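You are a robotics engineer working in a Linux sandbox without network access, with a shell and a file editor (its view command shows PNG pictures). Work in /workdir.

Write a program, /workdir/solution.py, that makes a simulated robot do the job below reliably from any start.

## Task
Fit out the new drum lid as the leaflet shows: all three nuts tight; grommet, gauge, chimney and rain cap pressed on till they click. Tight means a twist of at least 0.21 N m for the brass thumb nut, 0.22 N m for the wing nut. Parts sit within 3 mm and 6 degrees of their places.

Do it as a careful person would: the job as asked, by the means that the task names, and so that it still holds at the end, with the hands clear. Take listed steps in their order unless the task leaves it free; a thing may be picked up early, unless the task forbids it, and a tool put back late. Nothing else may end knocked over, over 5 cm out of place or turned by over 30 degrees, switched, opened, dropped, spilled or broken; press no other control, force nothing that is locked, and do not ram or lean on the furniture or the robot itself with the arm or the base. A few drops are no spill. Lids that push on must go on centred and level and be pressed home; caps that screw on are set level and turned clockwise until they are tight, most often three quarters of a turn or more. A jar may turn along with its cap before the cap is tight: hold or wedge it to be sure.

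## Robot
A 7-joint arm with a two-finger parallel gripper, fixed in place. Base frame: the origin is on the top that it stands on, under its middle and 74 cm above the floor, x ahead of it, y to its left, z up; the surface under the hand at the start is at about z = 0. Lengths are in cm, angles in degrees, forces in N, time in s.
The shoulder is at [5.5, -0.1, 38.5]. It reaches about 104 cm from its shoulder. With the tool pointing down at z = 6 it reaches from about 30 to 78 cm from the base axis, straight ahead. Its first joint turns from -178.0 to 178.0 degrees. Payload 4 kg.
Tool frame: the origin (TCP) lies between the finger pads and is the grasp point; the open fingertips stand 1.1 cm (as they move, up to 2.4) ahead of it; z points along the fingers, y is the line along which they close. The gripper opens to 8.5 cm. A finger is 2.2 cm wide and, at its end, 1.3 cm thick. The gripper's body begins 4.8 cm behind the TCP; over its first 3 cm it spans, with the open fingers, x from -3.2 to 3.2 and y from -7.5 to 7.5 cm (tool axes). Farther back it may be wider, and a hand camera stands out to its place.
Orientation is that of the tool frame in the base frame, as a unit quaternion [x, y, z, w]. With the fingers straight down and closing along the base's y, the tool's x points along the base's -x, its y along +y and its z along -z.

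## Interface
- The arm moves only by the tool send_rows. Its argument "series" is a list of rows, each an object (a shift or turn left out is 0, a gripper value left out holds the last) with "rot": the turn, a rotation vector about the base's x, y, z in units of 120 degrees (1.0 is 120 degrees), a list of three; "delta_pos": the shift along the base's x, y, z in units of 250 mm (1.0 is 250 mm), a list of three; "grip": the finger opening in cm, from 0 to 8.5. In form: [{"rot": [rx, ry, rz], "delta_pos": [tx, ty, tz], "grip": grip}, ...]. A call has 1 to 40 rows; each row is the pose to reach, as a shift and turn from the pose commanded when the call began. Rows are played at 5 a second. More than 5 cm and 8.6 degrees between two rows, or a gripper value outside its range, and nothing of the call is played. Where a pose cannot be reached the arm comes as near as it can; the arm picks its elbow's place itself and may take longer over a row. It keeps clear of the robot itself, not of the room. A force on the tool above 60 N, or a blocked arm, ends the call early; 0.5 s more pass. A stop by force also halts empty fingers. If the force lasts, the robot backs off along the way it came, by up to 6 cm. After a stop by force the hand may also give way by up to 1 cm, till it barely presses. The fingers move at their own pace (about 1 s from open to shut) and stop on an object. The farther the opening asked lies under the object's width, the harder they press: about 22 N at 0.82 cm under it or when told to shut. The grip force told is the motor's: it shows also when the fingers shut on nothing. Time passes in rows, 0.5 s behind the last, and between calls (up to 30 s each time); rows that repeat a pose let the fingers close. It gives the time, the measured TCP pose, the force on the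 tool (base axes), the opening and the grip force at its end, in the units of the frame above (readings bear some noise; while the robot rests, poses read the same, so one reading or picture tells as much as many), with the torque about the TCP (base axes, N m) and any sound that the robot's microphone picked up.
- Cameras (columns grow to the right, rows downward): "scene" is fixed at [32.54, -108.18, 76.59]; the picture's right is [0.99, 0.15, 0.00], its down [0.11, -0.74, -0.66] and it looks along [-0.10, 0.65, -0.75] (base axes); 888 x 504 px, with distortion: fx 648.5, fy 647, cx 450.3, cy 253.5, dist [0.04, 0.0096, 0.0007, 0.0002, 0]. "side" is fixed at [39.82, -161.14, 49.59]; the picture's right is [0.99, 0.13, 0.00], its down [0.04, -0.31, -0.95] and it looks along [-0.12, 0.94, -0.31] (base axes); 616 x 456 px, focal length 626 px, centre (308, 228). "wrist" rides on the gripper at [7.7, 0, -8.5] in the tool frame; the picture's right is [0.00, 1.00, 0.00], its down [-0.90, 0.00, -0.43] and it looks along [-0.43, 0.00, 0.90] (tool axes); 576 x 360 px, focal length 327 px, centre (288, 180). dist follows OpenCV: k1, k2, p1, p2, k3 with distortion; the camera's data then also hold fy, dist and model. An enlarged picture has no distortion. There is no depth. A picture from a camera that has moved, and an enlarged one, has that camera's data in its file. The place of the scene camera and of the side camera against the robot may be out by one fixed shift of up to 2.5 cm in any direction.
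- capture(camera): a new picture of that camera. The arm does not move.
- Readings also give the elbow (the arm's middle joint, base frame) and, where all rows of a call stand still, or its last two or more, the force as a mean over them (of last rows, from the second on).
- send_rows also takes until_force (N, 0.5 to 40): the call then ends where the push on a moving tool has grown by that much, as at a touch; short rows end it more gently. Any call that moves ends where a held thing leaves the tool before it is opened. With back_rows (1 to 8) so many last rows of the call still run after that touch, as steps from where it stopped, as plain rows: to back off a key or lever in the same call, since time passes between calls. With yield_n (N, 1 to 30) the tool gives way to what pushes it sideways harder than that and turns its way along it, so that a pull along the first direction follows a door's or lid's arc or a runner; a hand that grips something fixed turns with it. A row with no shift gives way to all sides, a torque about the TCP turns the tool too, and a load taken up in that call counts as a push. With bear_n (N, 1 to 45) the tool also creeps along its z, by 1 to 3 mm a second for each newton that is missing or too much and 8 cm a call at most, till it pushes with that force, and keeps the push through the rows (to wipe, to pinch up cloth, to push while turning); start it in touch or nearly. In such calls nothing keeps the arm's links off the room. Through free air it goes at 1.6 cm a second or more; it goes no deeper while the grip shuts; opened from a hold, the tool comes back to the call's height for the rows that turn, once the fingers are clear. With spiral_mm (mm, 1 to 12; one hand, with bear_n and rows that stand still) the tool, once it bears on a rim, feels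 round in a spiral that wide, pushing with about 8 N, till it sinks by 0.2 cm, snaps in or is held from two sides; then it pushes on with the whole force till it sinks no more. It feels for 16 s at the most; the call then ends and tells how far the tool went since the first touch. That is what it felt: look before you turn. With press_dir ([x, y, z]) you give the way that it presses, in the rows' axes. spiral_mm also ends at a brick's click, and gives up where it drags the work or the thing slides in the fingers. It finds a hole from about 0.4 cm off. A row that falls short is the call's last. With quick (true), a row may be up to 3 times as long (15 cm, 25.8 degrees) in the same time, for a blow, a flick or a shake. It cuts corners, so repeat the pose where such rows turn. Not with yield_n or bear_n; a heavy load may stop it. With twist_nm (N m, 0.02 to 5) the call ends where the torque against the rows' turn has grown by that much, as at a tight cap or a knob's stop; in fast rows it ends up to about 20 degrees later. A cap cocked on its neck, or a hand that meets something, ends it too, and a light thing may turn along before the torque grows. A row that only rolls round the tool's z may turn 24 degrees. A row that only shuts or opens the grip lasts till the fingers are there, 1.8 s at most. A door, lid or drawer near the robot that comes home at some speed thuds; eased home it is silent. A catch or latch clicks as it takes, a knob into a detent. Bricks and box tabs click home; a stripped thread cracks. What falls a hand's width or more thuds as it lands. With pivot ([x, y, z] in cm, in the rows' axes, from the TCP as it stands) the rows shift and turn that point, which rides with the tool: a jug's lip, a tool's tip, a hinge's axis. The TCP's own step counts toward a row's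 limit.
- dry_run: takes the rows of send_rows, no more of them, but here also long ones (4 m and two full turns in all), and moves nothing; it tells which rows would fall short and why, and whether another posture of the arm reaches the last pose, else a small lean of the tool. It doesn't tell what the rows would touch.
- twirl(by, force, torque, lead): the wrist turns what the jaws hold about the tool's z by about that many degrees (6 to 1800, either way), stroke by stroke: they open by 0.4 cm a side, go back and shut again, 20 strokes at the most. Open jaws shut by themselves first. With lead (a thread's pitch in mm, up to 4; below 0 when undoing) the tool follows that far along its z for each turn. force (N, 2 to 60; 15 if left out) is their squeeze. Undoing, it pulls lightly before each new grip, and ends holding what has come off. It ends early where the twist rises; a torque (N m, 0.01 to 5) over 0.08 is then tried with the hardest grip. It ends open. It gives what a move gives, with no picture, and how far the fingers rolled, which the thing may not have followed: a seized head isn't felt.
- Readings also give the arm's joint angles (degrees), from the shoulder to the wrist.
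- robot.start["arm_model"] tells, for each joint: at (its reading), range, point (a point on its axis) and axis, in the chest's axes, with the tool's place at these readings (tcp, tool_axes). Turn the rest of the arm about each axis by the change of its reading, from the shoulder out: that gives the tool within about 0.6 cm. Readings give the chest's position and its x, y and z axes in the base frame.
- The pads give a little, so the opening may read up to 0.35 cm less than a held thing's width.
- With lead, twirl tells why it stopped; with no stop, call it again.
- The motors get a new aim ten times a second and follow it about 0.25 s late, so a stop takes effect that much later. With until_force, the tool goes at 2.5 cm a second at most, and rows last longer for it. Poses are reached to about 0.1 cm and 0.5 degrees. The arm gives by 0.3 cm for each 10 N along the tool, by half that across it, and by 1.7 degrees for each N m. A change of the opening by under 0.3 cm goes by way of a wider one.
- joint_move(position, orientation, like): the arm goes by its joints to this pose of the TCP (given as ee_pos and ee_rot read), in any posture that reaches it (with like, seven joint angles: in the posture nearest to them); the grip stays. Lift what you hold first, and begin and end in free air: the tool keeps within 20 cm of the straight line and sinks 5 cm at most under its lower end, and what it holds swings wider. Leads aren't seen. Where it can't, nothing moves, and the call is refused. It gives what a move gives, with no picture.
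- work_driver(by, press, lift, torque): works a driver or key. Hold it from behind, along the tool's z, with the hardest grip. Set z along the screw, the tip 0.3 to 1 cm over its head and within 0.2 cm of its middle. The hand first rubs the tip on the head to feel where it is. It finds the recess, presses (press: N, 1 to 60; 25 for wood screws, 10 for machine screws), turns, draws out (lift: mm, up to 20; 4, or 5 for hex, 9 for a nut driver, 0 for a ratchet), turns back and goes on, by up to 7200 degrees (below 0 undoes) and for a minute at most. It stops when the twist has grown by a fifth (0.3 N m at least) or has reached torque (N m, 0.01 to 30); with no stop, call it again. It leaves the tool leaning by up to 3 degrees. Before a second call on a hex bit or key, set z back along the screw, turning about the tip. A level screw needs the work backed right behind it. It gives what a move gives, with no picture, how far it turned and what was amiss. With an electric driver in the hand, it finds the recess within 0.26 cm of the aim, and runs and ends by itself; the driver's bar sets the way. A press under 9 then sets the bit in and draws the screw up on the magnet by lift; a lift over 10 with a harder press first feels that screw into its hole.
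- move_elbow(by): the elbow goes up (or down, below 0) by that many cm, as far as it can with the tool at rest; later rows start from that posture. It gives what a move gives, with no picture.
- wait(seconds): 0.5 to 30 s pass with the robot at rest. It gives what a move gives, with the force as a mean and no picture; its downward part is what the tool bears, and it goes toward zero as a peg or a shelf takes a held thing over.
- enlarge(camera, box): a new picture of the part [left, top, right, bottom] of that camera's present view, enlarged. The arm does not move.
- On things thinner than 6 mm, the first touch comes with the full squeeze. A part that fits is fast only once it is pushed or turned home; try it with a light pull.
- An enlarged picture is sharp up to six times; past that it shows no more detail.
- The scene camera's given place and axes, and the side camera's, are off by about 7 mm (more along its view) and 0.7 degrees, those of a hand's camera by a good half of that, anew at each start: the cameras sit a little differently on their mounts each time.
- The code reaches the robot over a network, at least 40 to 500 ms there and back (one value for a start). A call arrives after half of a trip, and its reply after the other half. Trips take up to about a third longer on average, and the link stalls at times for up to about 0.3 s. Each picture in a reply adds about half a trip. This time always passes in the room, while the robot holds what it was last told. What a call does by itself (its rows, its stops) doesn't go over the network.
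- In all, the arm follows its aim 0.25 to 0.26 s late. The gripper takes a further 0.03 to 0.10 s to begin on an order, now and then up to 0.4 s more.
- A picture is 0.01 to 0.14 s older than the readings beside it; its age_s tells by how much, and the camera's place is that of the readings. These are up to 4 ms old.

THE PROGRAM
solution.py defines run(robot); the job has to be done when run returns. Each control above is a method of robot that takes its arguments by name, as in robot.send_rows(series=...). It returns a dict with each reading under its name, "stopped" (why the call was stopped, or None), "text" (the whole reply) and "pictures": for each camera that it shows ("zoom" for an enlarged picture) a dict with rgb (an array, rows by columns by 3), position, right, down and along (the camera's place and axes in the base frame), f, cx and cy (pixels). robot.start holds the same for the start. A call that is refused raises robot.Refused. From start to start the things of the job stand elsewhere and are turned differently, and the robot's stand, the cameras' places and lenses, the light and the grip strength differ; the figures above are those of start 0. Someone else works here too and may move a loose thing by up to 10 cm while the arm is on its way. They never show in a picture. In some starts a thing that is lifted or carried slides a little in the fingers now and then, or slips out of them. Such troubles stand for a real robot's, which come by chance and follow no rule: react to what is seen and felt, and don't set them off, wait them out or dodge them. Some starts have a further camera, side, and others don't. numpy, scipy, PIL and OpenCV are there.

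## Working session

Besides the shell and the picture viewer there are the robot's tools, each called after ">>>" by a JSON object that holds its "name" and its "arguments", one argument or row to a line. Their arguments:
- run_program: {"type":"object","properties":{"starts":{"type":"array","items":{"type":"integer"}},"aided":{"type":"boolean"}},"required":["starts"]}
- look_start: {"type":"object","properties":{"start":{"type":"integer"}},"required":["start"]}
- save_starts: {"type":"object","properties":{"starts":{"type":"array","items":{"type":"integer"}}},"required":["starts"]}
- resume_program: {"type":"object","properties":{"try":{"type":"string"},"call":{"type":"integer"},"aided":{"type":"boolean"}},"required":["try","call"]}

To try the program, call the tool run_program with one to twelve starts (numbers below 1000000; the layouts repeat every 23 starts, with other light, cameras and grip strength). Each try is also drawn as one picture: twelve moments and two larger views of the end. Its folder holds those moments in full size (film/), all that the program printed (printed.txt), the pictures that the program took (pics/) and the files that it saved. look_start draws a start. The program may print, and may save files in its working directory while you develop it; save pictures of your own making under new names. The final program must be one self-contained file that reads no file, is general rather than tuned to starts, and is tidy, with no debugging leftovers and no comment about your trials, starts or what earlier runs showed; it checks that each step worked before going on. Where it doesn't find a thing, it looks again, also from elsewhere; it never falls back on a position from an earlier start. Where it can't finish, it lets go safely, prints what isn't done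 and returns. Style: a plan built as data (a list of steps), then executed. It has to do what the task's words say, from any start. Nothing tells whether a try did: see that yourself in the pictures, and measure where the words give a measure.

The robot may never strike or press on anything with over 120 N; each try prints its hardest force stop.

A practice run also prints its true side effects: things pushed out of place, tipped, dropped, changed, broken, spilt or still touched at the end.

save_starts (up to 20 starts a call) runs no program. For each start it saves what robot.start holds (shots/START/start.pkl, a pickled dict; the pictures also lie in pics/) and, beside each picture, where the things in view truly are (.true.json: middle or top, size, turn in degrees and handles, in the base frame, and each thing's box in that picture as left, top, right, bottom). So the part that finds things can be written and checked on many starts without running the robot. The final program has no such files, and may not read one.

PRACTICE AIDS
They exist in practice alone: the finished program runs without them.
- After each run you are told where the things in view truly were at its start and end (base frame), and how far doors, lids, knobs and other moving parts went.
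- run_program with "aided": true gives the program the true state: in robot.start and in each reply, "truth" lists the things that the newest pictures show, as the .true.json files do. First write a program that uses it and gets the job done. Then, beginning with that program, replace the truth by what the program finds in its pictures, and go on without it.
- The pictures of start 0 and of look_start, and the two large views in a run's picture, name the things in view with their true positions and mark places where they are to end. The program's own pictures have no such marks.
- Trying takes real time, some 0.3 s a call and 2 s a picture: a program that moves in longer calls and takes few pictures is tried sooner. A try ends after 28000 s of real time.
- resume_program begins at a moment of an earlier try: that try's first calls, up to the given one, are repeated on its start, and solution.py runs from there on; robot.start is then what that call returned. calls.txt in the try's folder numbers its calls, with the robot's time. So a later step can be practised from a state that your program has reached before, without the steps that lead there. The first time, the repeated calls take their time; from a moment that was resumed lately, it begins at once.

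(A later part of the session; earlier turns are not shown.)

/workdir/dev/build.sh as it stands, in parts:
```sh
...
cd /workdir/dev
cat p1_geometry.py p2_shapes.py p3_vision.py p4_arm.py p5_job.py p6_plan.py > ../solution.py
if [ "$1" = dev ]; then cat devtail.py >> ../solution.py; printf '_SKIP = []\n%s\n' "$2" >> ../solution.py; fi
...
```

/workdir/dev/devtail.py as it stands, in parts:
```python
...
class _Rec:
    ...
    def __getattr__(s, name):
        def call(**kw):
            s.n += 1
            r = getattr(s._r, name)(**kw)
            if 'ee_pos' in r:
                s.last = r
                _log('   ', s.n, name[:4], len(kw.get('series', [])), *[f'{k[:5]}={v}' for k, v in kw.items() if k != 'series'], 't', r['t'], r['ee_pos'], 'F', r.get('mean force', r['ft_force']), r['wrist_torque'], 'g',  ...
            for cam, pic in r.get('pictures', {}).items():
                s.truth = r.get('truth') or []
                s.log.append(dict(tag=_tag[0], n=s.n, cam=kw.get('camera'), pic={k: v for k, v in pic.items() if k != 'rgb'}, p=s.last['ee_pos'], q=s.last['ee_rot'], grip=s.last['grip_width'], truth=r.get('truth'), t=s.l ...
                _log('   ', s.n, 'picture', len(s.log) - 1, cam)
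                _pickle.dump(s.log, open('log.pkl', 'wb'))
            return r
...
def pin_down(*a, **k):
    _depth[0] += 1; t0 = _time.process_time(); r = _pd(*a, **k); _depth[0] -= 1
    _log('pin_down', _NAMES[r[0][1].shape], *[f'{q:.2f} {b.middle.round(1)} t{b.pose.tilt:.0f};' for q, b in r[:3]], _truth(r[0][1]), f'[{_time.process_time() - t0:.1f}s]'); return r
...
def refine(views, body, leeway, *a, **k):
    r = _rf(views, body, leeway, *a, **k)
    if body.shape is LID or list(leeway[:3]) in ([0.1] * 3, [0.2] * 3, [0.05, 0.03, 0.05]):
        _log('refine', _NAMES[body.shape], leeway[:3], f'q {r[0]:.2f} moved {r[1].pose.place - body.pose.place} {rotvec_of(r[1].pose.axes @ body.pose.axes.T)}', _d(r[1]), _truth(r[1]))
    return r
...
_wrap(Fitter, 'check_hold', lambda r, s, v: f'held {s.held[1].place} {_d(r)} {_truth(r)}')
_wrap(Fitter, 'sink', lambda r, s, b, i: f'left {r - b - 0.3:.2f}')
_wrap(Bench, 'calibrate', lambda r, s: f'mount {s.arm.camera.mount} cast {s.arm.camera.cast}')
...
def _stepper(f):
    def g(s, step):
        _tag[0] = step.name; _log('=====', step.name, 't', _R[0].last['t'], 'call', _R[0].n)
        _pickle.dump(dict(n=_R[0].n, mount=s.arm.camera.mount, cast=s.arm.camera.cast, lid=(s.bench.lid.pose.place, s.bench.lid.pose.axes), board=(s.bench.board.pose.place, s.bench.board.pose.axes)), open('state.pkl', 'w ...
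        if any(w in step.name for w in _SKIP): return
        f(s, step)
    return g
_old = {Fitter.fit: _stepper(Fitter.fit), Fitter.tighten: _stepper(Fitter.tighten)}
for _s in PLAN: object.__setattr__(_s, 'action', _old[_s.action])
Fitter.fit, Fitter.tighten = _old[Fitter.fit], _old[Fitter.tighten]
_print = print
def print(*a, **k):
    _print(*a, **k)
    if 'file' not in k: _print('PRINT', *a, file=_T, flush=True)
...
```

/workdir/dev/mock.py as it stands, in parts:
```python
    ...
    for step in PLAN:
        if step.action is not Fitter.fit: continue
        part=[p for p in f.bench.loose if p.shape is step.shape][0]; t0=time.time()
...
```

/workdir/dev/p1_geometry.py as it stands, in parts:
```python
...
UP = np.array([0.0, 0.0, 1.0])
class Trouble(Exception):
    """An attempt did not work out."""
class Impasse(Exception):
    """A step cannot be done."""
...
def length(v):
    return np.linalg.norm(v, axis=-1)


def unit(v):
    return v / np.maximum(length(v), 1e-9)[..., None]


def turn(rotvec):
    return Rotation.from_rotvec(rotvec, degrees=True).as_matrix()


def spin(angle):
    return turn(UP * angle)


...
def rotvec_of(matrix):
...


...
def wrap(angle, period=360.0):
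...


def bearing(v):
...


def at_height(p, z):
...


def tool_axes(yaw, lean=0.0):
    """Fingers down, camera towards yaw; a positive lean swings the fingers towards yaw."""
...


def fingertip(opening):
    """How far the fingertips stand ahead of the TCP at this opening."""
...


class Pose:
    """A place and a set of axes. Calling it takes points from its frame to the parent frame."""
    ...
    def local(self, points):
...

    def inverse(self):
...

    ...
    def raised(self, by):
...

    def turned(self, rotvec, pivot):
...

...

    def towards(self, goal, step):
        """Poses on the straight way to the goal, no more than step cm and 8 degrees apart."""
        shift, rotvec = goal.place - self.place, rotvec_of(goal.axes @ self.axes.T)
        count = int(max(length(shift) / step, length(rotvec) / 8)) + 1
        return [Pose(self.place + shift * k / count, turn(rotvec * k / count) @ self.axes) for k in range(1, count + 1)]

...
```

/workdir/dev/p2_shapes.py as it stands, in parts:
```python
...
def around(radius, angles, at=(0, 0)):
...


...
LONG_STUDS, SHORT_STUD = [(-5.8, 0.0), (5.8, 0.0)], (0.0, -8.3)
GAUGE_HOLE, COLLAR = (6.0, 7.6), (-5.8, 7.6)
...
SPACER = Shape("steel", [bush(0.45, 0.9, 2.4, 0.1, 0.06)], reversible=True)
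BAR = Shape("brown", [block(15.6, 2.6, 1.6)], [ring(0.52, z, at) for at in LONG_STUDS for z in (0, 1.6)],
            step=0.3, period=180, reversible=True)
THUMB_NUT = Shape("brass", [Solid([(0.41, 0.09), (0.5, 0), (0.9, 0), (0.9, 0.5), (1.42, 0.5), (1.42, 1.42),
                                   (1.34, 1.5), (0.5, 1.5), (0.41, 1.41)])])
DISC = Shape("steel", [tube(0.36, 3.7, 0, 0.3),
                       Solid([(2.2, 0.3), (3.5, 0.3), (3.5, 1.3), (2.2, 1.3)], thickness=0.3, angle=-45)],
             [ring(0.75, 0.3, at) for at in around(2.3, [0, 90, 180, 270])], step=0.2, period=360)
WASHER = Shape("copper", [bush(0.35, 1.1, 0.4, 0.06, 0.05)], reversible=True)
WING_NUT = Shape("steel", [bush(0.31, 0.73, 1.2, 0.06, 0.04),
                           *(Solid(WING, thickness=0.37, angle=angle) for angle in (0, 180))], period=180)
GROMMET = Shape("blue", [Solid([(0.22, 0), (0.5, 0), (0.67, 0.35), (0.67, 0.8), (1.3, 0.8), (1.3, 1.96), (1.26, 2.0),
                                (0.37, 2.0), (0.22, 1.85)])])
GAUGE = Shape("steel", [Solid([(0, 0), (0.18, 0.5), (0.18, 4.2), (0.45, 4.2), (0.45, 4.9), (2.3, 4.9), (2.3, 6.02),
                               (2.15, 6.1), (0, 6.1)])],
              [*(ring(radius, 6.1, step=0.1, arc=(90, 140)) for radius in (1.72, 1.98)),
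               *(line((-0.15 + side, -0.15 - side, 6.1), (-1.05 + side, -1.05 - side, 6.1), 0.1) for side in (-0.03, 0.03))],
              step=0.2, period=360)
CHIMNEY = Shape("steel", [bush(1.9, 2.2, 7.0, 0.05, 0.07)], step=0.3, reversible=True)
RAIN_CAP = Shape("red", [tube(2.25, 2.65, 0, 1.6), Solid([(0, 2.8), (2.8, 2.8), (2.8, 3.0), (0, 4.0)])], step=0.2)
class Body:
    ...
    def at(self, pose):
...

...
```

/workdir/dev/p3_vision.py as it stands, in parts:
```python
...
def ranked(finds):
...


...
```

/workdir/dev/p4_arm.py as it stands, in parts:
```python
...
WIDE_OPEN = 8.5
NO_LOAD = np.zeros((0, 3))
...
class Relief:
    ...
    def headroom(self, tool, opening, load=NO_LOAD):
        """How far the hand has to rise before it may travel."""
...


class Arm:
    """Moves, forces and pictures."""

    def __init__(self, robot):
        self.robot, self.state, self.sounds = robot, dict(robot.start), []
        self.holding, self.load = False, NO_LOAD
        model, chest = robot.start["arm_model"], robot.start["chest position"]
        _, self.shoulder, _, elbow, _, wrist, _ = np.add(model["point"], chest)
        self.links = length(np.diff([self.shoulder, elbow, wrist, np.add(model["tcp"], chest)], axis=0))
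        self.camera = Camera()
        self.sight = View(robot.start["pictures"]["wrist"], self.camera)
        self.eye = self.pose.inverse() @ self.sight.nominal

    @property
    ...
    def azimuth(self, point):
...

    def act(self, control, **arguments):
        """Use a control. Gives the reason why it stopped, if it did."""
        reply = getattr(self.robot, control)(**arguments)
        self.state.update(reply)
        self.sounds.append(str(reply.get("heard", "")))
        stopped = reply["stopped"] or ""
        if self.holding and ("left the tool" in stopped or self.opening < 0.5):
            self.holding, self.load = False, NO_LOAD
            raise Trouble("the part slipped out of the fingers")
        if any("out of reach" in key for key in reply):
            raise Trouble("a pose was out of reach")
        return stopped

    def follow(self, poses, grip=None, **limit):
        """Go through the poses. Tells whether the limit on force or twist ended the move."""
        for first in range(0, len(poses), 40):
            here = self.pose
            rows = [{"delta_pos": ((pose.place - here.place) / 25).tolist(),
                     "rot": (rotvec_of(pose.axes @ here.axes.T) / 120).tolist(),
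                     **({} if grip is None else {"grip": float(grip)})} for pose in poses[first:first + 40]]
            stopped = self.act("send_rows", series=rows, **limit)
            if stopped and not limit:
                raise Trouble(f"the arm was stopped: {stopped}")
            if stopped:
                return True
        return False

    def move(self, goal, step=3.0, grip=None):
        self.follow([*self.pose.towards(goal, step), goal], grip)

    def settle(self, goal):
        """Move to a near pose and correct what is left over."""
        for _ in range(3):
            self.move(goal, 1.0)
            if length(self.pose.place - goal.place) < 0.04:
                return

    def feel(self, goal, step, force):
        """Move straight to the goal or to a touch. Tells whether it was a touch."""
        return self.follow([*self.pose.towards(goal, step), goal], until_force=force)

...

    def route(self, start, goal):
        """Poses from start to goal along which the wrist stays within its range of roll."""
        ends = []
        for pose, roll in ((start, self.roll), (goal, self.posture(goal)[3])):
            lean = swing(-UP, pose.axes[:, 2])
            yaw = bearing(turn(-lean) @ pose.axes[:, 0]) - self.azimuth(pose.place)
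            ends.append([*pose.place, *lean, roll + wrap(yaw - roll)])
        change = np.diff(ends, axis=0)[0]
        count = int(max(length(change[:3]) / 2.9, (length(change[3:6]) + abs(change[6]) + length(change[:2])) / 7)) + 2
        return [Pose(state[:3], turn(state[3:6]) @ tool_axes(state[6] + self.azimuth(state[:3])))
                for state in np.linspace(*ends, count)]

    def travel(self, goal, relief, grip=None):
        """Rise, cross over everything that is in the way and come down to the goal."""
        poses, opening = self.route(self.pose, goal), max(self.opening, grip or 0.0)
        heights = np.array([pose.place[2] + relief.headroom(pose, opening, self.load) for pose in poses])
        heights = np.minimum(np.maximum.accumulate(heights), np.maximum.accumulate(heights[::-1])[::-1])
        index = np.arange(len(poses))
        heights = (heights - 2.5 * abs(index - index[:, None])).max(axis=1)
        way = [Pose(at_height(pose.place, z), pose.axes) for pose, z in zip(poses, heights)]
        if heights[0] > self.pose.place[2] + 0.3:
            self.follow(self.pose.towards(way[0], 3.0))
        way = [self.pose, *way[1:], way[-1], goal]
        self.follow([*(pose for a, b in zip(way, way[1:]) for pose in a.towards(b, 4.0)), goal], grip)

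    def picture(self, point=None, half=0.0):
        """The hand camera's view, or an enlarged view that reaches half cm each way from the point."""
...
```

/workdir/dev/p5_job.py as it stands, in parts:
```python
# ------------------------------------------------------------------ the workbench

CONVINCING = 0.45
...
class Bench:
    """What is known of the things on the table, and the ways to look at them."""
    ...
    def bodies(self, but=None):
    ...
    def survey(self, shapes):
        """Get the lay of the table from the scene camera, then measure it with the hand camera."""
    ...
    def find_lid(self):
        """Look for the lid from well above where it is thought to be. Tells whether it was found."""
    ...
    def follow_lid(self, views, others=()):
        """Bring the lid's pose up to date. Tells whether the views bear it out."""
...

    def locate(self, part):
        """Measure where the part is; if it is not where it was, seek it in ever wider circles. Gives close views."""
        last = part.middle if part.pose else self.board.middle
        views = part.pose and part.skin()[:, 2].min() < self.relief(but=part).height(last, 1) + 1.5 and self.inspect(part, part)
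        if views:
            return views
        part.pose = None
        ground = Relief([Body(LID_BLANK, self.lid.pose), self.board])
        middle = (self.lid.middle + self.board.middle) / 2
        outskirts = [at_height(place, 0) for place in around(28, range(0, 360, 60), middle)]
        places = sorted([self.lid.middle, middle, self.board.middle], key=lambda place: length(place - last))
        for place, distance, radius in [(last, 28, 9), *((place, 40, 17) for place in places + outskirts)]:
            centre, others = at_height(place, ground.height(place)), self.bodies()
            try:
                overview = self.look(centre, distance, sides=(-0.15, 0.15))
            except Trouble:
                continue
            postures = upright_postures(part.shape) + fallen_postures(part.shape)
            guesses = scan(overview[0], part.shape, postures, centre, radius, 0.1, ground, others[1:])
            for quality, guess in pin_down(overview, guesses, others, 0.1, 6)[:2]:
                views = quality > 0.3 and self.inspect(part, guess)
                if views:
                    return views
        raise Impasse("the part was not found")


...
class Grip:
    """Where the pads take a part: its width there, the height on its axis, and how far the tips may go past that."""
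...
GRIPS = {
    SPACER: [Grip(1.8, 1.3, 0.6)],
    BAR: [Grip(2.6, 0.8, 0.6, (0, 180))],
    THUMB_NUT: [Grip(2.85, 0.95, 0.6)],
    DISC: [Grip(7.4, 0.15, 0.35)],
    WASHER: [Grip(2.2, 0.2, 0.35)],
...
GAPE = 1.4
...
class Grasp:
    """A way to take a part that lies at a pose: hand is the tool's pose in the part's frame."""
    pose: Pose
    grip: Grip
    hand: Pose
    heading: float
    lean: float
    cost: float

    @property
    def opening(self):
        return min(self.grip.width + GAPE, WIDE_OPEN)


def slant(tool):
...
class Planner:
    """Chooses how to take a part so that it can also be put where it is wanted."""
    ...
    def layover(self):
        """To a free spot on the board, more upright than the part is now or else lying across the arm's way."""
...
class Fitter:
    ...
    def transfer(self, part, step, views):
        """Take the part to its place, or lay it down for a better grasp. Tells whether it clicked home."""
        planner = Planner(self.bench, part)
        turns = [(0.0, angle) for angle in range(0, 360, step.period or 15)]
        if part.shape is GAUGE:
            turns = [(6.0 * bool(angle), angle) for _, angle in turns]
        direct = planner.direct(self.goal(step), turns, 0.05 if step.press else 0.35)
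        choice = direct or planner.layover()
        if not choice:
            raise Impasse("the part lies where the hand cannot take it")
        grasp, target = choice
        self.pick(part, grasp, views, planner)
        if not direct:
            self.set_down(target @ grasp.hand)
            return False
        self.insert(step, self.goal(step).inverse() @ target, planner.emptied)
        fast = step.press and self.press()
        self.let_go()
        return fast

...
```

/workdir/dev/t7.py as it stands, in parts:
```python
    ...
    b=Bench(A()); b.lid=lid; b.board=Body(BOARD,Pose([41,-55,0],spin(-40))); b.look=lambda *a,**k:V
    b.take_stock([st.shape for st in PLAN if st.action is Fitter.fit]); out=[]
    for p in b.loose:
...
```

```bash
cd /workdir/dev; python3 - <<'E'
s=open('p4_arm.py').read()
s=s.replace('''        self.eye = self.pose.inverse() @ self.sight.nominal
''','''        self.eye, self.aim = self.pose.inverse() @ self.sight.nominal, self.pose
''')
s=s.replace('''    """Moves, forces and pictures."""
''','''    """Moves, forces and pictures. pose is the tool's pose as measured, aim the one last commanded."""
''')
s=s.replace('''    @property
    def roll(self):
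        return self.state["joint angles"][6]

''','')
s=s.replace('''((start, self.roll), (goal''','''((start, self.state["joint angles"][6]), (goal''')
a=s.index('    def act('); b=s.index('    def route(')
s=s[:a]+'''    def act(self, control, **arguments):
        """Use a control. Gives the reason why it stopped, if it did."""
        reply = getattr(self.robot, control)(**arguments)
        self.state.update(reply)
        self.sounds.append(str(reply.get("heard", "")))
        self.aim, stopped = self.pose, reply["stopped"] or ""
        if self.holding and ("left the tool" in stopped or self.opening < 0.5):
            self.holding, self.load = False, NO_LOAD
            raise Trouble("the part slipped out of the fingers")
        if any("out of reach" in key for key in reply):
            raise Trouble("a pose was out of reach")
        return stopped

    def follow(self, poses, grip=None, **limit):
        """Go through the poses. Tells whether the limit on force or twist ended the move."""
        for first in range(0, len(poses), 40):
            batch = poses[first:first + 40]
            rows = [{"delta_pos": ((pose.place - self.aim.place) / 25).tolist(),
                     "rot": (rotvec_of(pose.axes @ self.aim.axes.T) / 120).tolist(),
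                     **({} if grip is None else {"grip": float(grip)})} for pose in batch]
            stopped = self.act("send_rows", series=rows, **limit)
            if stopped and not limit:
                raise Trouble(f"the arm was stopped: {stopped}")
            if stopped:
                return True
            self.aim = batch[-1].blended(self.pose, 0.25)
        return False

    def move(self, goal, step=3.0, grip=None):
        self.follow([*self.aim.towards(goal, step), goal], grip)

    def settle(self, goal):
        """Move to a near pose and correct what is left over."""
        for _ in range(4):
            self.move(goal, 1.0)
            if length((self.pose.place - goal.place)[:2]) < 0.06:
                return

    def feel(self, goal, step, force):
        """Move straight to the goal or to a touch. Tells whether it was a touch."""
        way = unit(goal.place - self.aim.place)
        touched = self.follow([*self.aim.towards(goal, step), goal], until_force=force)
        if touched:
            self.aim = goal.shifted(way * ((self.pose.place - goal.place) @ way))
        return touched

    def twist(self, angle, step, torque=None):
        """Roll the hand clockwise about its own axis. Tells whether the twist rose by the torque."""
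        start, count = self.aim, int(np.ceil(abs(angle) / step))
        poses = [start @ Pose(axes=spin(angle * k / count)) for k in range(1, count + 1)]
        stopped = self.follow(poses, **({"twist_nm": torque} if torque else {}))
        if stopped:
            self.aim = Pose(start.place, self.pose.axes)
        return stopped

    def force(self):
        self.follow([self.aim] * 3)
        return np.array(self.state["mean force"])

    def grip(self, opening):
        self.holding, self.load = False, NO_LOAD
        self.follow([self.aim] * 2, grip=min(opening, WIDE_OPEN))

'''+s[b:]
s=s.replace("self.route(self.pose, goal)","self.route(self.aim, goal)").replace('''        if heights[0] > self.pose.place[2] + 0.3:
            self.follow(self.pose.towards(way[0], 3.0))
        way = [self.pose, *way''','''        if heights[0] > self.aim.place[2] + 0.3:
            self.follow(self.aim.towards(way[0], 3.0))
        way = [self.aim, *way''')
open('p4_arm.py','w').write(s)

s=open('p1_geometry.py').read()
a=s.index('    def towards('); b=s.index('    @property\n    def tilt')
s=s[:a]+'''    def blended(self, other, share):
        return Pose(self.place + share * (other.place - self.place),
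                    turn(share * rotvec_of(other.axes @ self.axes.T)) @ self.axes)

    def towards(self, goal, step):
        """Poses on the straight way to the goal, no more than step cm and 8 degrees apart."""
        count = int(max(length(goal.place - self.place) / step, length(rotvec_of(goal.axes @ self.axes.T)) / 8)) + 1
        return [self.blended(goal, k / count) for k in range(1, count + 1)]

'''+s[b:]
open('p1_geometry.py','w').write(s)

s=open('p5_job.py').read()
s=s.replace("SPACER: [Grip(1.8, 1.3, 0.6)]","SPACER: [Grip(1.8, 1.4, 0.3)]")
s=s.replace("def locate(self, part):","def locate(self, part, hunch):").replace("pin_down(overview, guesses, others, 0.1, 6)[:2]","pin_down(overview, [part.at(hunch), *guesses], others, 0.1, 6)[:2]")
a=s.index('# ------------------------------------------------------------------ the work\n')
s=s[:a]
open('p5_job.py','w').write(s)
E
cat > p6_plan.py <<'E'
# ------------------------------------------------------------------ the work

@dataclass(frozen=True)
class Step:
    """One step of the leaflet. Heights are those of the part's foot in the lid's frame."""
    name: str
    shape: Shape
    spot: tuple
    mouth: float             # where the part first meets its stud or hole
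    seat: float              # where it ends
    fastening: str = ""      # "screw", "press" or none
    period: int = 0          # if given, the part is lined up with the lid to a multiple of this angle

    @property
    def entered(self):
        """A part that is less than this far above its seat has found the way in."""
        return 0.75 * (self.mouth - self.seat)


PLAN = [
    Step("first spacer", SPACER, LONG_STUDS[0], 9.9, 4.5),
    Step("second spacer", SPACER, LONG_STUDS[1], 9.9, 4.5),
    Step("handle bar", BAR, (0.0, 0.0), 9.9, 6.9, period=180),
    Step("first thumb nut", THUMB_NUT, LONG_STUDS[0], 9.9, 8.5, "screw"),
    Step("second thumb nut", THUMB_NUT, LONG_STUDS[1], 9.9, 8.5, "screw"),
    Step("damper disc", DISC, SHORT_STUD, 6.9, 4.5, period=360),
    Step("washer", WASHER, SHORT_STUD, 6.9, 4.8),
    Step("wing nut", WING_NUT, SHORT_STUD, 6.9, 5.2, "screw"),
    Step("grommet", GROMMET, GAUGE_HOLE, 4.5, 3.7, "press"),
    Step("gauge", GAUGE, GAUGE_HOLE, 5.7, 1.5, "press"),
    Step("chimney", CHIMNEY, COLLAR, 5.93, 4.5, "press"),
    Step("rain cap", RAIN_CAP, COLLAR, 11.5, 10.3, "press"),
]
TIGHT = 0.3
# How far above its seat the fingertips take a nut to turn it.
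TURNING_HEIGHT = {THUMB_NUT: 0.45, WING_NUT: 0.78}
# Sideways offsets at which the way in is felt for, one after the other.
PROBES = [(0, 0), (0, 0), *around(0.13, [0, 180, 90, 270]), *around(0.25, range(30, 390, 60))]


class Fitter:
    """Carries out the steps of the plan."""

    def __init__(self, robot):
        self.arm = Arm(robot)
        self.bench = Bench(self.arm)
        self.held, self.origin = None, None

    def goal(self, step):
        return self.bench.lid.pose @ Pose([*step.spot, step.seat])

    def height_left(self, part, step):
        """How far the part is above its seat; infinite unless it sits squarely over it."""
        offset = self.goal(step).inverse() @ part.pose
        if part.shape.reversible and offset.tilt > 90:
            offset = offset @ Pose(UP * part.shape.high[2], turn([180, 0, 0]))
        square = offset.tilt < 5 and (not step.period or abs(wrap(offset.yaw, step.period)) < 3)
        return abs(offset.place[2]) if square and length(offset.place[:2]) < 0.5 else np.inf

    def carry_out(self, step):
        """Look at the part and do what it needs next, till it is seen on its seat and is fast."""
        bench = self.bench
        part = min((part for part in bench.loose if part.shape is step.shape),
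                   key=lambda part: length(part.middle - bench.lid.middle) if part.pose else np.inf)
        fast = False
        for _ in range(12):
            try:
                views = bench.locate(part, self.goal(step))
                left = self.height_left(part, step)
                if left < 0.3 and (fast or not step.fastening):
                    bench.loose.remove(part)
                    part.pose = Pose([*step.spot, step.seat], spin(part.pose.yaw - bench.lid.pose.yaw))
                    bench.lid.fitted.append(part)
                    return
                if left < step.entered and step.fastening == "screw":
                    fast = self.tighten(part, step)
                else:
                    fast = self.transfer(part, step, views)
            except Trouble as trouble:
                print(f"{step.name}: {trouble}; trying again")
                self.back_off()
        raise Impasse("too many attempts failed")

    def transfer(self, part, step, views):
        """Take the part to its place, or lay it down for a better grasp. Tells whether it clicked home."""
        planner = Planner(self.bench, part)
        turns = [(6.0 if angle and part.shape is GAUGE else 0.0, angle) for angle in range(0, 360, step.period or 15)]
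        direct = planner.direct(self.goal(step), turns, 0.05 if step.fastening == "press" else 0.35)
        choice = direct or planner.layover()
        if not choice:
            raise Impasse("the part lies where the hand cannot take it")
        grasp, target = choice
        self.pick(part, grasp, views, planner)
        if not direct:
            self.set_down(target @ grasp.hand)
            return False
        self.insert(step, self.goal(step).inverse() @ target, planner.emptied)
        fast = step.fastening == "press" and self.press()
        self.let_go()
        return fast

    def pick(self, part, grasp, views, planner):
        """Check once more from just above that the part is there, take it and draw it clear."""
        arm, part.pose = self.arm, grasp.pose
        tool = part.pose @ grasp.hand
        arm.travel(tool.raised(planner.relief.headroom(tool, grasp.opening)), planner.relief, grasp.opening)
        near, others = arm.picture(part.middle, 0.6 * part.shape.size + 1.0), self.bench.bodies(but=part)
        if refine([near], part, [0.1, 0.1, 0.1, 0, 0, 0], others)[0] < 0.25:
            raise Trouble("the part is no longer where it was")
        leeway = [0.2, 0.2, 0.2, 0, 0, 2 if part.shape.period else 0]
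        part.pose = refine([*views, near], part, leeway, others, part.pose.axes, (0.2, 0.12, 0.08, 0.06))[1].pose
        tool = part.pose @ grasp.hand
        arm.move(Pose(at_height(tool.place, arm.aim.place[2]), tool.axes))
        if arm.feel(tool.raised(0.5), 0.5, 5.0) or arm.feel(tool, 0.12, 2.5):
            if arm.pose.place[2] > tool.place[2] + 0.45:
                raise Trouble("the fingers met something on the way down")
            arm.move(arm.aim.raised(0.03 + fingertip(grasp.grip.width) - fingertip(grasp.opening)))
        self.origin = arm.pose
        arm.grip(0.0)
        if abs(arm.opening - grasp.grip.width) > 0.45:
            arm.grip(grasp.opening)
            raise Trouble("the fingers missed the part")
        held = grasp.hand.inverse().shifted(tool.local(self.origin.place) * [-1, 0, -1])
        self.held, arm.holding, arm.load = (part, held), True, held(part.shape.specks)
        if arm.feel(arm.aim.raised(planner.emptied.headroom(arm.aim, grasp.opening, arm.load)), 0.5, 12.0):
            raise Trouble("the part is stuck")

    def check_hold(self, view):
        """Measure how the part sits between the pads: as expected, unless another pose fits clearly better."""
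        part, held = self.held
        tool, others = self.arm.pose, [self.bench.lid]
        expected = part.at(tool @ held)
        quality, body = refine([view], expected, [0.05, 0.03, 0.05, 0.3, 0.7, 0.3], others, tool.axes, (0.15, 0.1, 0.06))
        shifted = [expected.pose.turned(tool.axes[:, 1] * angle, tool(UP * 1.5)).shifted(-UP * drop)
                   for angle in (0, -8, 8, -18, 18) for drop in (0.0, 0.35, 0.7, 1.1)]
        rival, other = ranked([refine([view], part.at(pose), [0.3, 0.05, 0.3, 0.5, 6, 0.5], others, tool.axes)
                               for pose in shifted])[0]
        if rival > 1.25 * quality:
            quality, body = rival, other
        self.held = part, tool.inverse() @ body.pose
        return body

    def insert(self, step, target, relief):
        """Line the part up over its place, feel for the way in and lower it."""
        arm, bench, rise = self.arm, self.bench, step.mouth - step.seat
        arm.sounds.clear()
        for probe in PROBES:
            part, held = self.held
            hover = (self.goal(step) @ target).raised(rise + 2.5) @ held.inverse()
            if length(arm.aim.place - hover.place) > 4.0:
                arm.travel(hover, relief)
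            else:
                arm.move(hover, 1.0)
            near = arm.picture((arm.pose @ held)(UP * (part.shape.high[2] - 2.5) / 2), 0.5 * part.shape.size + 2.0)
            if not bench.follow_lid([arm.picture(), near], [self.check_hold(near)]):
                if not bench.find_lid():
                    raise Trouble("the lid is no longer where it was")
                relief = bench.relief(but=part)
                continue
            seated = (self.goal(step) @ target @ self.held[1].inverse()).shifted(at_height(probe, 0))
            arm.settle(seated.raised(rise + 0.35))
            if self.sink(seated, rise) < step.entered:
                return
        raise Trouble("the part would not go on")

    def sink(self, seated, rise):
        """Lower the hand, giving way to sideways forces, till it gets no farther. Gives the height left."""
        arm, seat, level = self.arm, seated.place[2], np.inf
        for depth, pace in ((rise - 0.8, 0.1), (0.5, 0.3), (-0.3, 0.1)):
            while arm.aim.place[2] > seat + depth + 0.1:
                if not arm.feel(Pose(at_height(seated.place, seat + depth), seated.axes), pace, 4.0):
                    break
                if arm.pose.place[2] > level - 0.08:
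                    return arm.pose.place[2] - seat
                level, pace = arm.pose.place[2], 0.1
                seated = Pose(arm.pose.place + 0.02 * arm.force(), seated.axes)
        return arm.pose.place[2] - seat

    def press(self):
        """Push the held part home. Tells whether it clicked."""
        arm = self.arm
        for force in (24.0, 36.0):
            arm.feel(arm.aim.raised(-1.6), 0.1, force)
            if any(sound in "".join(arm.sounds) for sound in ("click", "snap", "pop")):
                return True
        return False

    def let_go(self):
        """Open the fingers just enough and draw them off upwards."""
        (part, held), self.held = self.held, None
        part.pose = self.arm.pose @ held
        self.arm.grip(self.arm.opening + GAPE)
        self.arm.move(self.arm.aim.raised(2.0), 1.0)

    def set_down(self, tool):
        """Put the held part down with the hand at about this pose."""
        relief = self.bench.relief(but=self.held[0])
        self.arm.travel(tool.raised(relief.headroom(tool, self.arm.opening, self.arm.load)), relief)
        if not self.arm.feel(tool.raised(0.5), 0.4, 4.0):
            self.arm.feel(tool.raised(-1.0), 0.1, 2.5)
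        self.let_go()

    def back_off(self):
        """After trouble, put a part that is still held back where it came from."""
        try:
            if self.arm.holding:
                self.set_down(self.origin)
        except Trouble as trouble:
            print(f"while putting a part back: {trouble}")
        if self.held:
            (part, held), self.held = self.held, None
            part.pose = self.arm.pose @ held

    def tighten(self, nut, step):
        """Turn a nut down its stud in half turns, the last bit slowly. Tells whether it got tight."""
        arm, width, opening = self.arm, GRIPS[nut.shape][0].width, 2 * nut.shape.high[0] + 1.1
        place = at_height(nut.pose.place, self.goal(step).place[2] + TURNING_HEIGHT[nut.shape] + fingertip(width))
        end = arm.azimuth(place) - 100
        sweep = 20 + (nut.pose.yaw - end - 20) % 180 if nut.shape.period else 180
        arm.travel(Pose(place + UP * 3.5, tool_axes(end + sweep)), self.bench.relief(), opening)
        if arm.feel(Pose(place, arm.aim.axes), 0.3, 4.0):
            raise Trouble("the fingers met something on the way down")
        for _ in range(24):
            arm.grip(0.0)
            if abs(arm.opening - width) > 0.6:
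                arm.grip(opening)
                raise Trouble("the fingers missed the nut")
            arm.move(arm.aim.raised(-0.1))
            tight = arm.twist(sweep, 20.0, 0.12) and arm.twist(40.0, 2.0, TIGHT) and arm.twist(20.0, 2.0, TIGHT)
            arm.grip(opening)
            if tight:
                nut.pose = Pose(at_height(place, self.goal(step).place[2]), spin(bearing(arm.pose.axes[:, 0])))
                return True
            past = wrap(bearing(arm.aim.axes[:, 0]) - end - 90) + 90
            sweep = 20 + (past - 20) % 180
            if sweep > past + 90:
                arm.twist(-180.0, 22.0)
            arm.settle(Pose(place, tool_axes(end + sweep)))
        return False


def run(robot):
    fitter, to_do = Fitter(robot), list(PLAN)
    try:
        fitter.bench.survey([step.shape for step in PLAN])
        while to_do:
            fitter.carry_out(to_do[0])
            to_do.pop(0)
    except (Trouble, Impasse, robot.Refused) as reason:
        print(f"Stopped: {reason}. Not done: {', '.join(step.name for step in to_do)}.")
    fitter.arm.move(fitter.arm.aim.raised(6.0))
E
python3 - <<'E'
s=open('/workdir/dev/devtail.py').read()
a=s.index('_old = {'); b=s.index('_print = print')
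s=s[:a]+"Fitter.carry_out = _stepper(Fitter.carry_out)\n"+s[b:]
s=s.replace("lambda r, s, b, i: f'left {r - b - 0.3:.2f}'","lambda r, s, b, i: f'left {r:.2f} of {i:.2f}'")
s=s.replace("(r['stopped'] or '')[:50]","(r['stopped'] or '').replace('stopped in ', '').replace('the force on the tool changed', 'FORCE')[:40]")
open('/workdir/dev/devtail.py','w').write(s)
E
sed -i 's/if step.action is not Fitter.fit: continue/pass/; s/0.05 if step.press else/0.05 if step.fastening=="press" else/' mock.py; sed -i 's/ if st.action is Fitter.fit//' t7.py; ./build.sh dev
```

```text
1420 ../solution.py
```

>>> {"name": "run_program", "arguments": {
  "starts": [3,4,7],
  "aided": true
}}

```text
start 3: the program ran to its end; ended at 1262 s after 660 calls; force stops 0; side effects: none; picture: runs/013_start3/film.png
truly, at the start (base frame, cm): new drum lid middle [14.3, -31.7, 5.0], turned -44.0 degrees; steel spacer middle [28.3, -53.7, 2.2], turned -45.0 degrees; steel spacer middle [31.8, -57.3, 2.2], turned -45.0 degrees; wooden handle bar middle [28.6, -63.3, 2.8], turned -45.0 degrees; damper disc middle [36.1, -49.5, 2.9], turned -45.0 degrees; copper washer middle [42.4, -55.9, 2.2], turned -45.0 degrees; brass thumb nut middle [36.4, -61.9, 1.8], turned -45.0 degrees; brass thumb nut middle [41.0, -66.5, 1.8], turned -45.0 degrees; wing nut middle [37.5, -72.1, 2.1], turned -45.0 degrees; chimney pipe middle [41.4, -42.8, 4.5], turned -45.0 degrees; red rain cap middle [47.4, -48.8, 3.0], turned -45.0 degrees; blue grommet middle [48.1, -60.8, 2.4], turned -45.0 degrees; pit gauge middle [53.7, -55.2, 4.5], turned -45.0 degrees; leaflet middle [44.0, -20.1, 13.3], turned -42.0 degrees; hardware board middle [39.2, -56.9, 2.8], turned -45.0 degrees
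truly, at the end (base frame, cm): new drum lid middle [14.3, -31.7, 5.0], turned -43.0 degrees; steel spacer middle [10.1, -27.7, 5.7], turned -51.0 degrees; steel spacer middle [18.5, -35.7, 5.7], turned -29.0 degrees; wooden handle bar middle [14.3, -31.6, 7.7], turned -43.0 degrees; damper disc middle [8.5, -37.7, 5.2], turned -44.0 degrees; copper washer middle [8.6, -37.7, 5.0], turned -52.0 degrees; brass thumb nut middle [10.1, -27.7, 9.2], turned -37.0 degrees; brass thumb nut middle [18.5, -35.7, 9.2], turned -107.0 degrees; wing nut middle [8.6, -37.7, 6.3], turned -39.0 degrees; chimney pipe middle [15.4, -22.2, 8.0], turned -44.0 degrees; red rain cap middle [15.4, -22.2, 12.3], turned -44.0 degrees; blue grommet middle [23.9, -30.3, 4.7], turned -79.0 degrees; pit gauge middle [23.9, -30.3, 4.6], turned -43.0 degrees; leaflet middle [44.0, -20.1, 13.3], turned -42.0 degrees
truly, parts that move: brown takeout box right front ear turns from 90 (shut) to 0 (open) degrees: -0 at the start, -0 to -0 on the way, -0 at the end; brown takeout box front wall turns from 90 (shut) to 0 (open) degrees: 0 at the start, 0 to 0 on the way, 0 at the end; brown takeout box right inner wall turns from 90 (shut) to 0 (open) degrees: 0 at the start, 0 to 0 on the way, 0 at the end; brown takeout box right outer wall turns from 90 (shut) to 0 (open) degrees: 0 at the start, 0 to 0 on the way, 0 at the end
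second spacer: the part is no longer where it was; trying again
end t 1262.3 calls 660 cpu 231

start 4: the program ran to its end; ended at 943 s after 418 calls; force stops 0; side effects: none; picture: runs/013_start4/film.png
truly, at the start (base frame, cm): new drum lid middle [14.8, -33.7, 5.0], turned -40.0 degrees; steel spacer middle [28.3, -53.7, 2.2], turned -45.0 degrees; steel spacer middle [31.8, -57.3, 2.2], turned -45.0 degrees; wooden handle bar middle [28.6, -63.3, 2.8], turned -45.0 degrees; damper disc middle [36.1, -49.5, 2.9], turned -45.0 degrees; copper washer middle [42.4, -55.9, 2.2], turned -45.0 degrees; brass thumb nut middle [36.4, -61.9, 1.8], turned -45.0 degrees; brass thumb nut middle [41.0, -66.5, 1.8], turned -45.0 degrees; wing nut middle [37.5, -72.1, 2.1], turned -45.0 degrees; chimney pipe middle [41.4, -42.8, 4.5], turned -45.0 degrees; red rain cap middle [47.4, -48.8, 3.0], turned -45.0 degrees; blue grommet middle [48.1, -60.8, 2.4], turned -45.0 degrees; pit gauge middle [53.7, -55.2, 4.5], turned -45.0 degrees; leaflet middle [46.3, -23.4, 13.3], turned -44.0 degrees
truly, at the end (base frame, cm): new drum lid middle [14.8, -33.6, 5.0], turned -40.0 degrees; steel spacer middle [10.2, -29.9, 5.7], turned -32.0 degrees; steel spacer middle [19.3, -37.4, 5.7], turned -40.0 degrees; wooden handle bar middle [14.8, -33.7, 7.7], turned -40.0 degrees; damper disc middle [38.5, -60.6, 1.7], turned 12.0 degrees; copper washer middle [42.4, -55.9, 2.2], turned -45.0 degrees; brass thumb nut middle [10.3, -29.9, 9.2], turned -48.0 degrees; brass thumb nut middle [19.2, -37.3, 9.2], turned -8.0 degrees; wing nut middle [37.5, -72.1, 2.1], turned -45.0 degrees; chimney pipe middle [40.6, -42.6, 4.5], turned -29.0 degrees; red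 rain cap middle [47.4, -48.8, 3.0], turned -45.0 degrees; blue grommet middle [48.1, -60.8, 2.4], turned -45.0 degrees; pit gauge middle [53.7, -55.2, 4.5], turned -45.0 degrees; hardware board middle [39.2, -56.9, 2.8], turned -45.0 degrees; leaflet middle [46.3, -23.4, 13.3], turned -44.0 degrees
damper disc: the fingers met something on the way down; trying again
Stopped: the part lies where the hand cannot take it. Not done: damper disc, washer, wing nut, grommet, gauge, chimney, rain cap.
end t 943.3 calls 418 cpu 214

start 7: the program ran to its end; ended at 1644 s after 699 calls; force stops 0; side effects: none; picture: runs/013_start7/film.png
truly, at the start (base frame, cm): new drum lid middle [15.5, -33.7, 5.0], turned -51.0 degrees; steel spacer middle [28.3, -53.7, 2.2], turned -45.0 degrees; steel spacer middle [31.8, -57.3, 2.2], turned -45.0 degrees; wooden handle bar middle [28.6, -63.3, 2.8], turned -45.0 degrees; damper disc middle [36.1, -49.5, 2.9], turned -45.0 degrees; copper washer middle [42.4, -55.9, 2.2], turned -45.0 degrees; brass thumb nut middle [36.4, -61.9, 1.8], turned -45.0 degrees; brass thumb nut middle [41.0, -66.5, 1.8], turned -45.0 degrees; wing nut middle [37.5, -72.1, 2.1], turned -45.0 degrees; chimney pipe middle [41.4, -42.8, 4.5], turned -45.0 degrees; red rain cap middle [47.4, -48.8, 3.0], turned -45.0 degrees; blue grommet middle [48.1, -60.8, 2.4], turned -45.0 degrees; pit gauge middle [53.7, -55.2, 4.5], turned -45.0 degrees
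truly, at the end (base frame, cm): new drum lid middle [15.4, -33.6, 5.0], turned -51.0 degrees; steel spacer middle [11.7, -29.1, 5.7], turned -51.0 degrees; steel spacer middle [19.1, -38.2, 5.7], turned -61.0 degrees; wooden handle bar middle [15.5, -33.6, 7.7], turned -51.0 degrees; damper disc middle [9.0, -38.9, 5.2], turned -51.0 degrees; copper washer middle [9.0, -38.9, 5.0], turned -51.0 degrees; brass thumb nut middle [11.8, -29.1, 9.2], turned -76.0 degrees; brass thumb nut middle [19.1, -38.1, 9.2], turned -70.0 degrees; wing nut middle [9.0, -38.9, 6.3], turned -27.0 degrees; chimney pipe middle [17.7, -24.3, 8.0], turned -51.0 degrees; red rain cap middle [17.7, -24.3, 12.3], turned -55.0 degrees; blue grommet middle [25.1, -33.5, 4.7], turned -68.0 degrees; pit gauge middle [25.1, -33.5, 4.6], turned -50.0 degrees; leaflet middle [44.7, -20.1, 13.3], turned -45.0 degrees
second spacer: the part slipped out of the fingers; trying again
first thumb nut: the part slipped out of the fingers; trying again
second thumb nut: the part is no longer where it was; trying again
wing nut: the part slipped out of the fingers; trying again
end t 1643.8 calls 699 cpu 397
```

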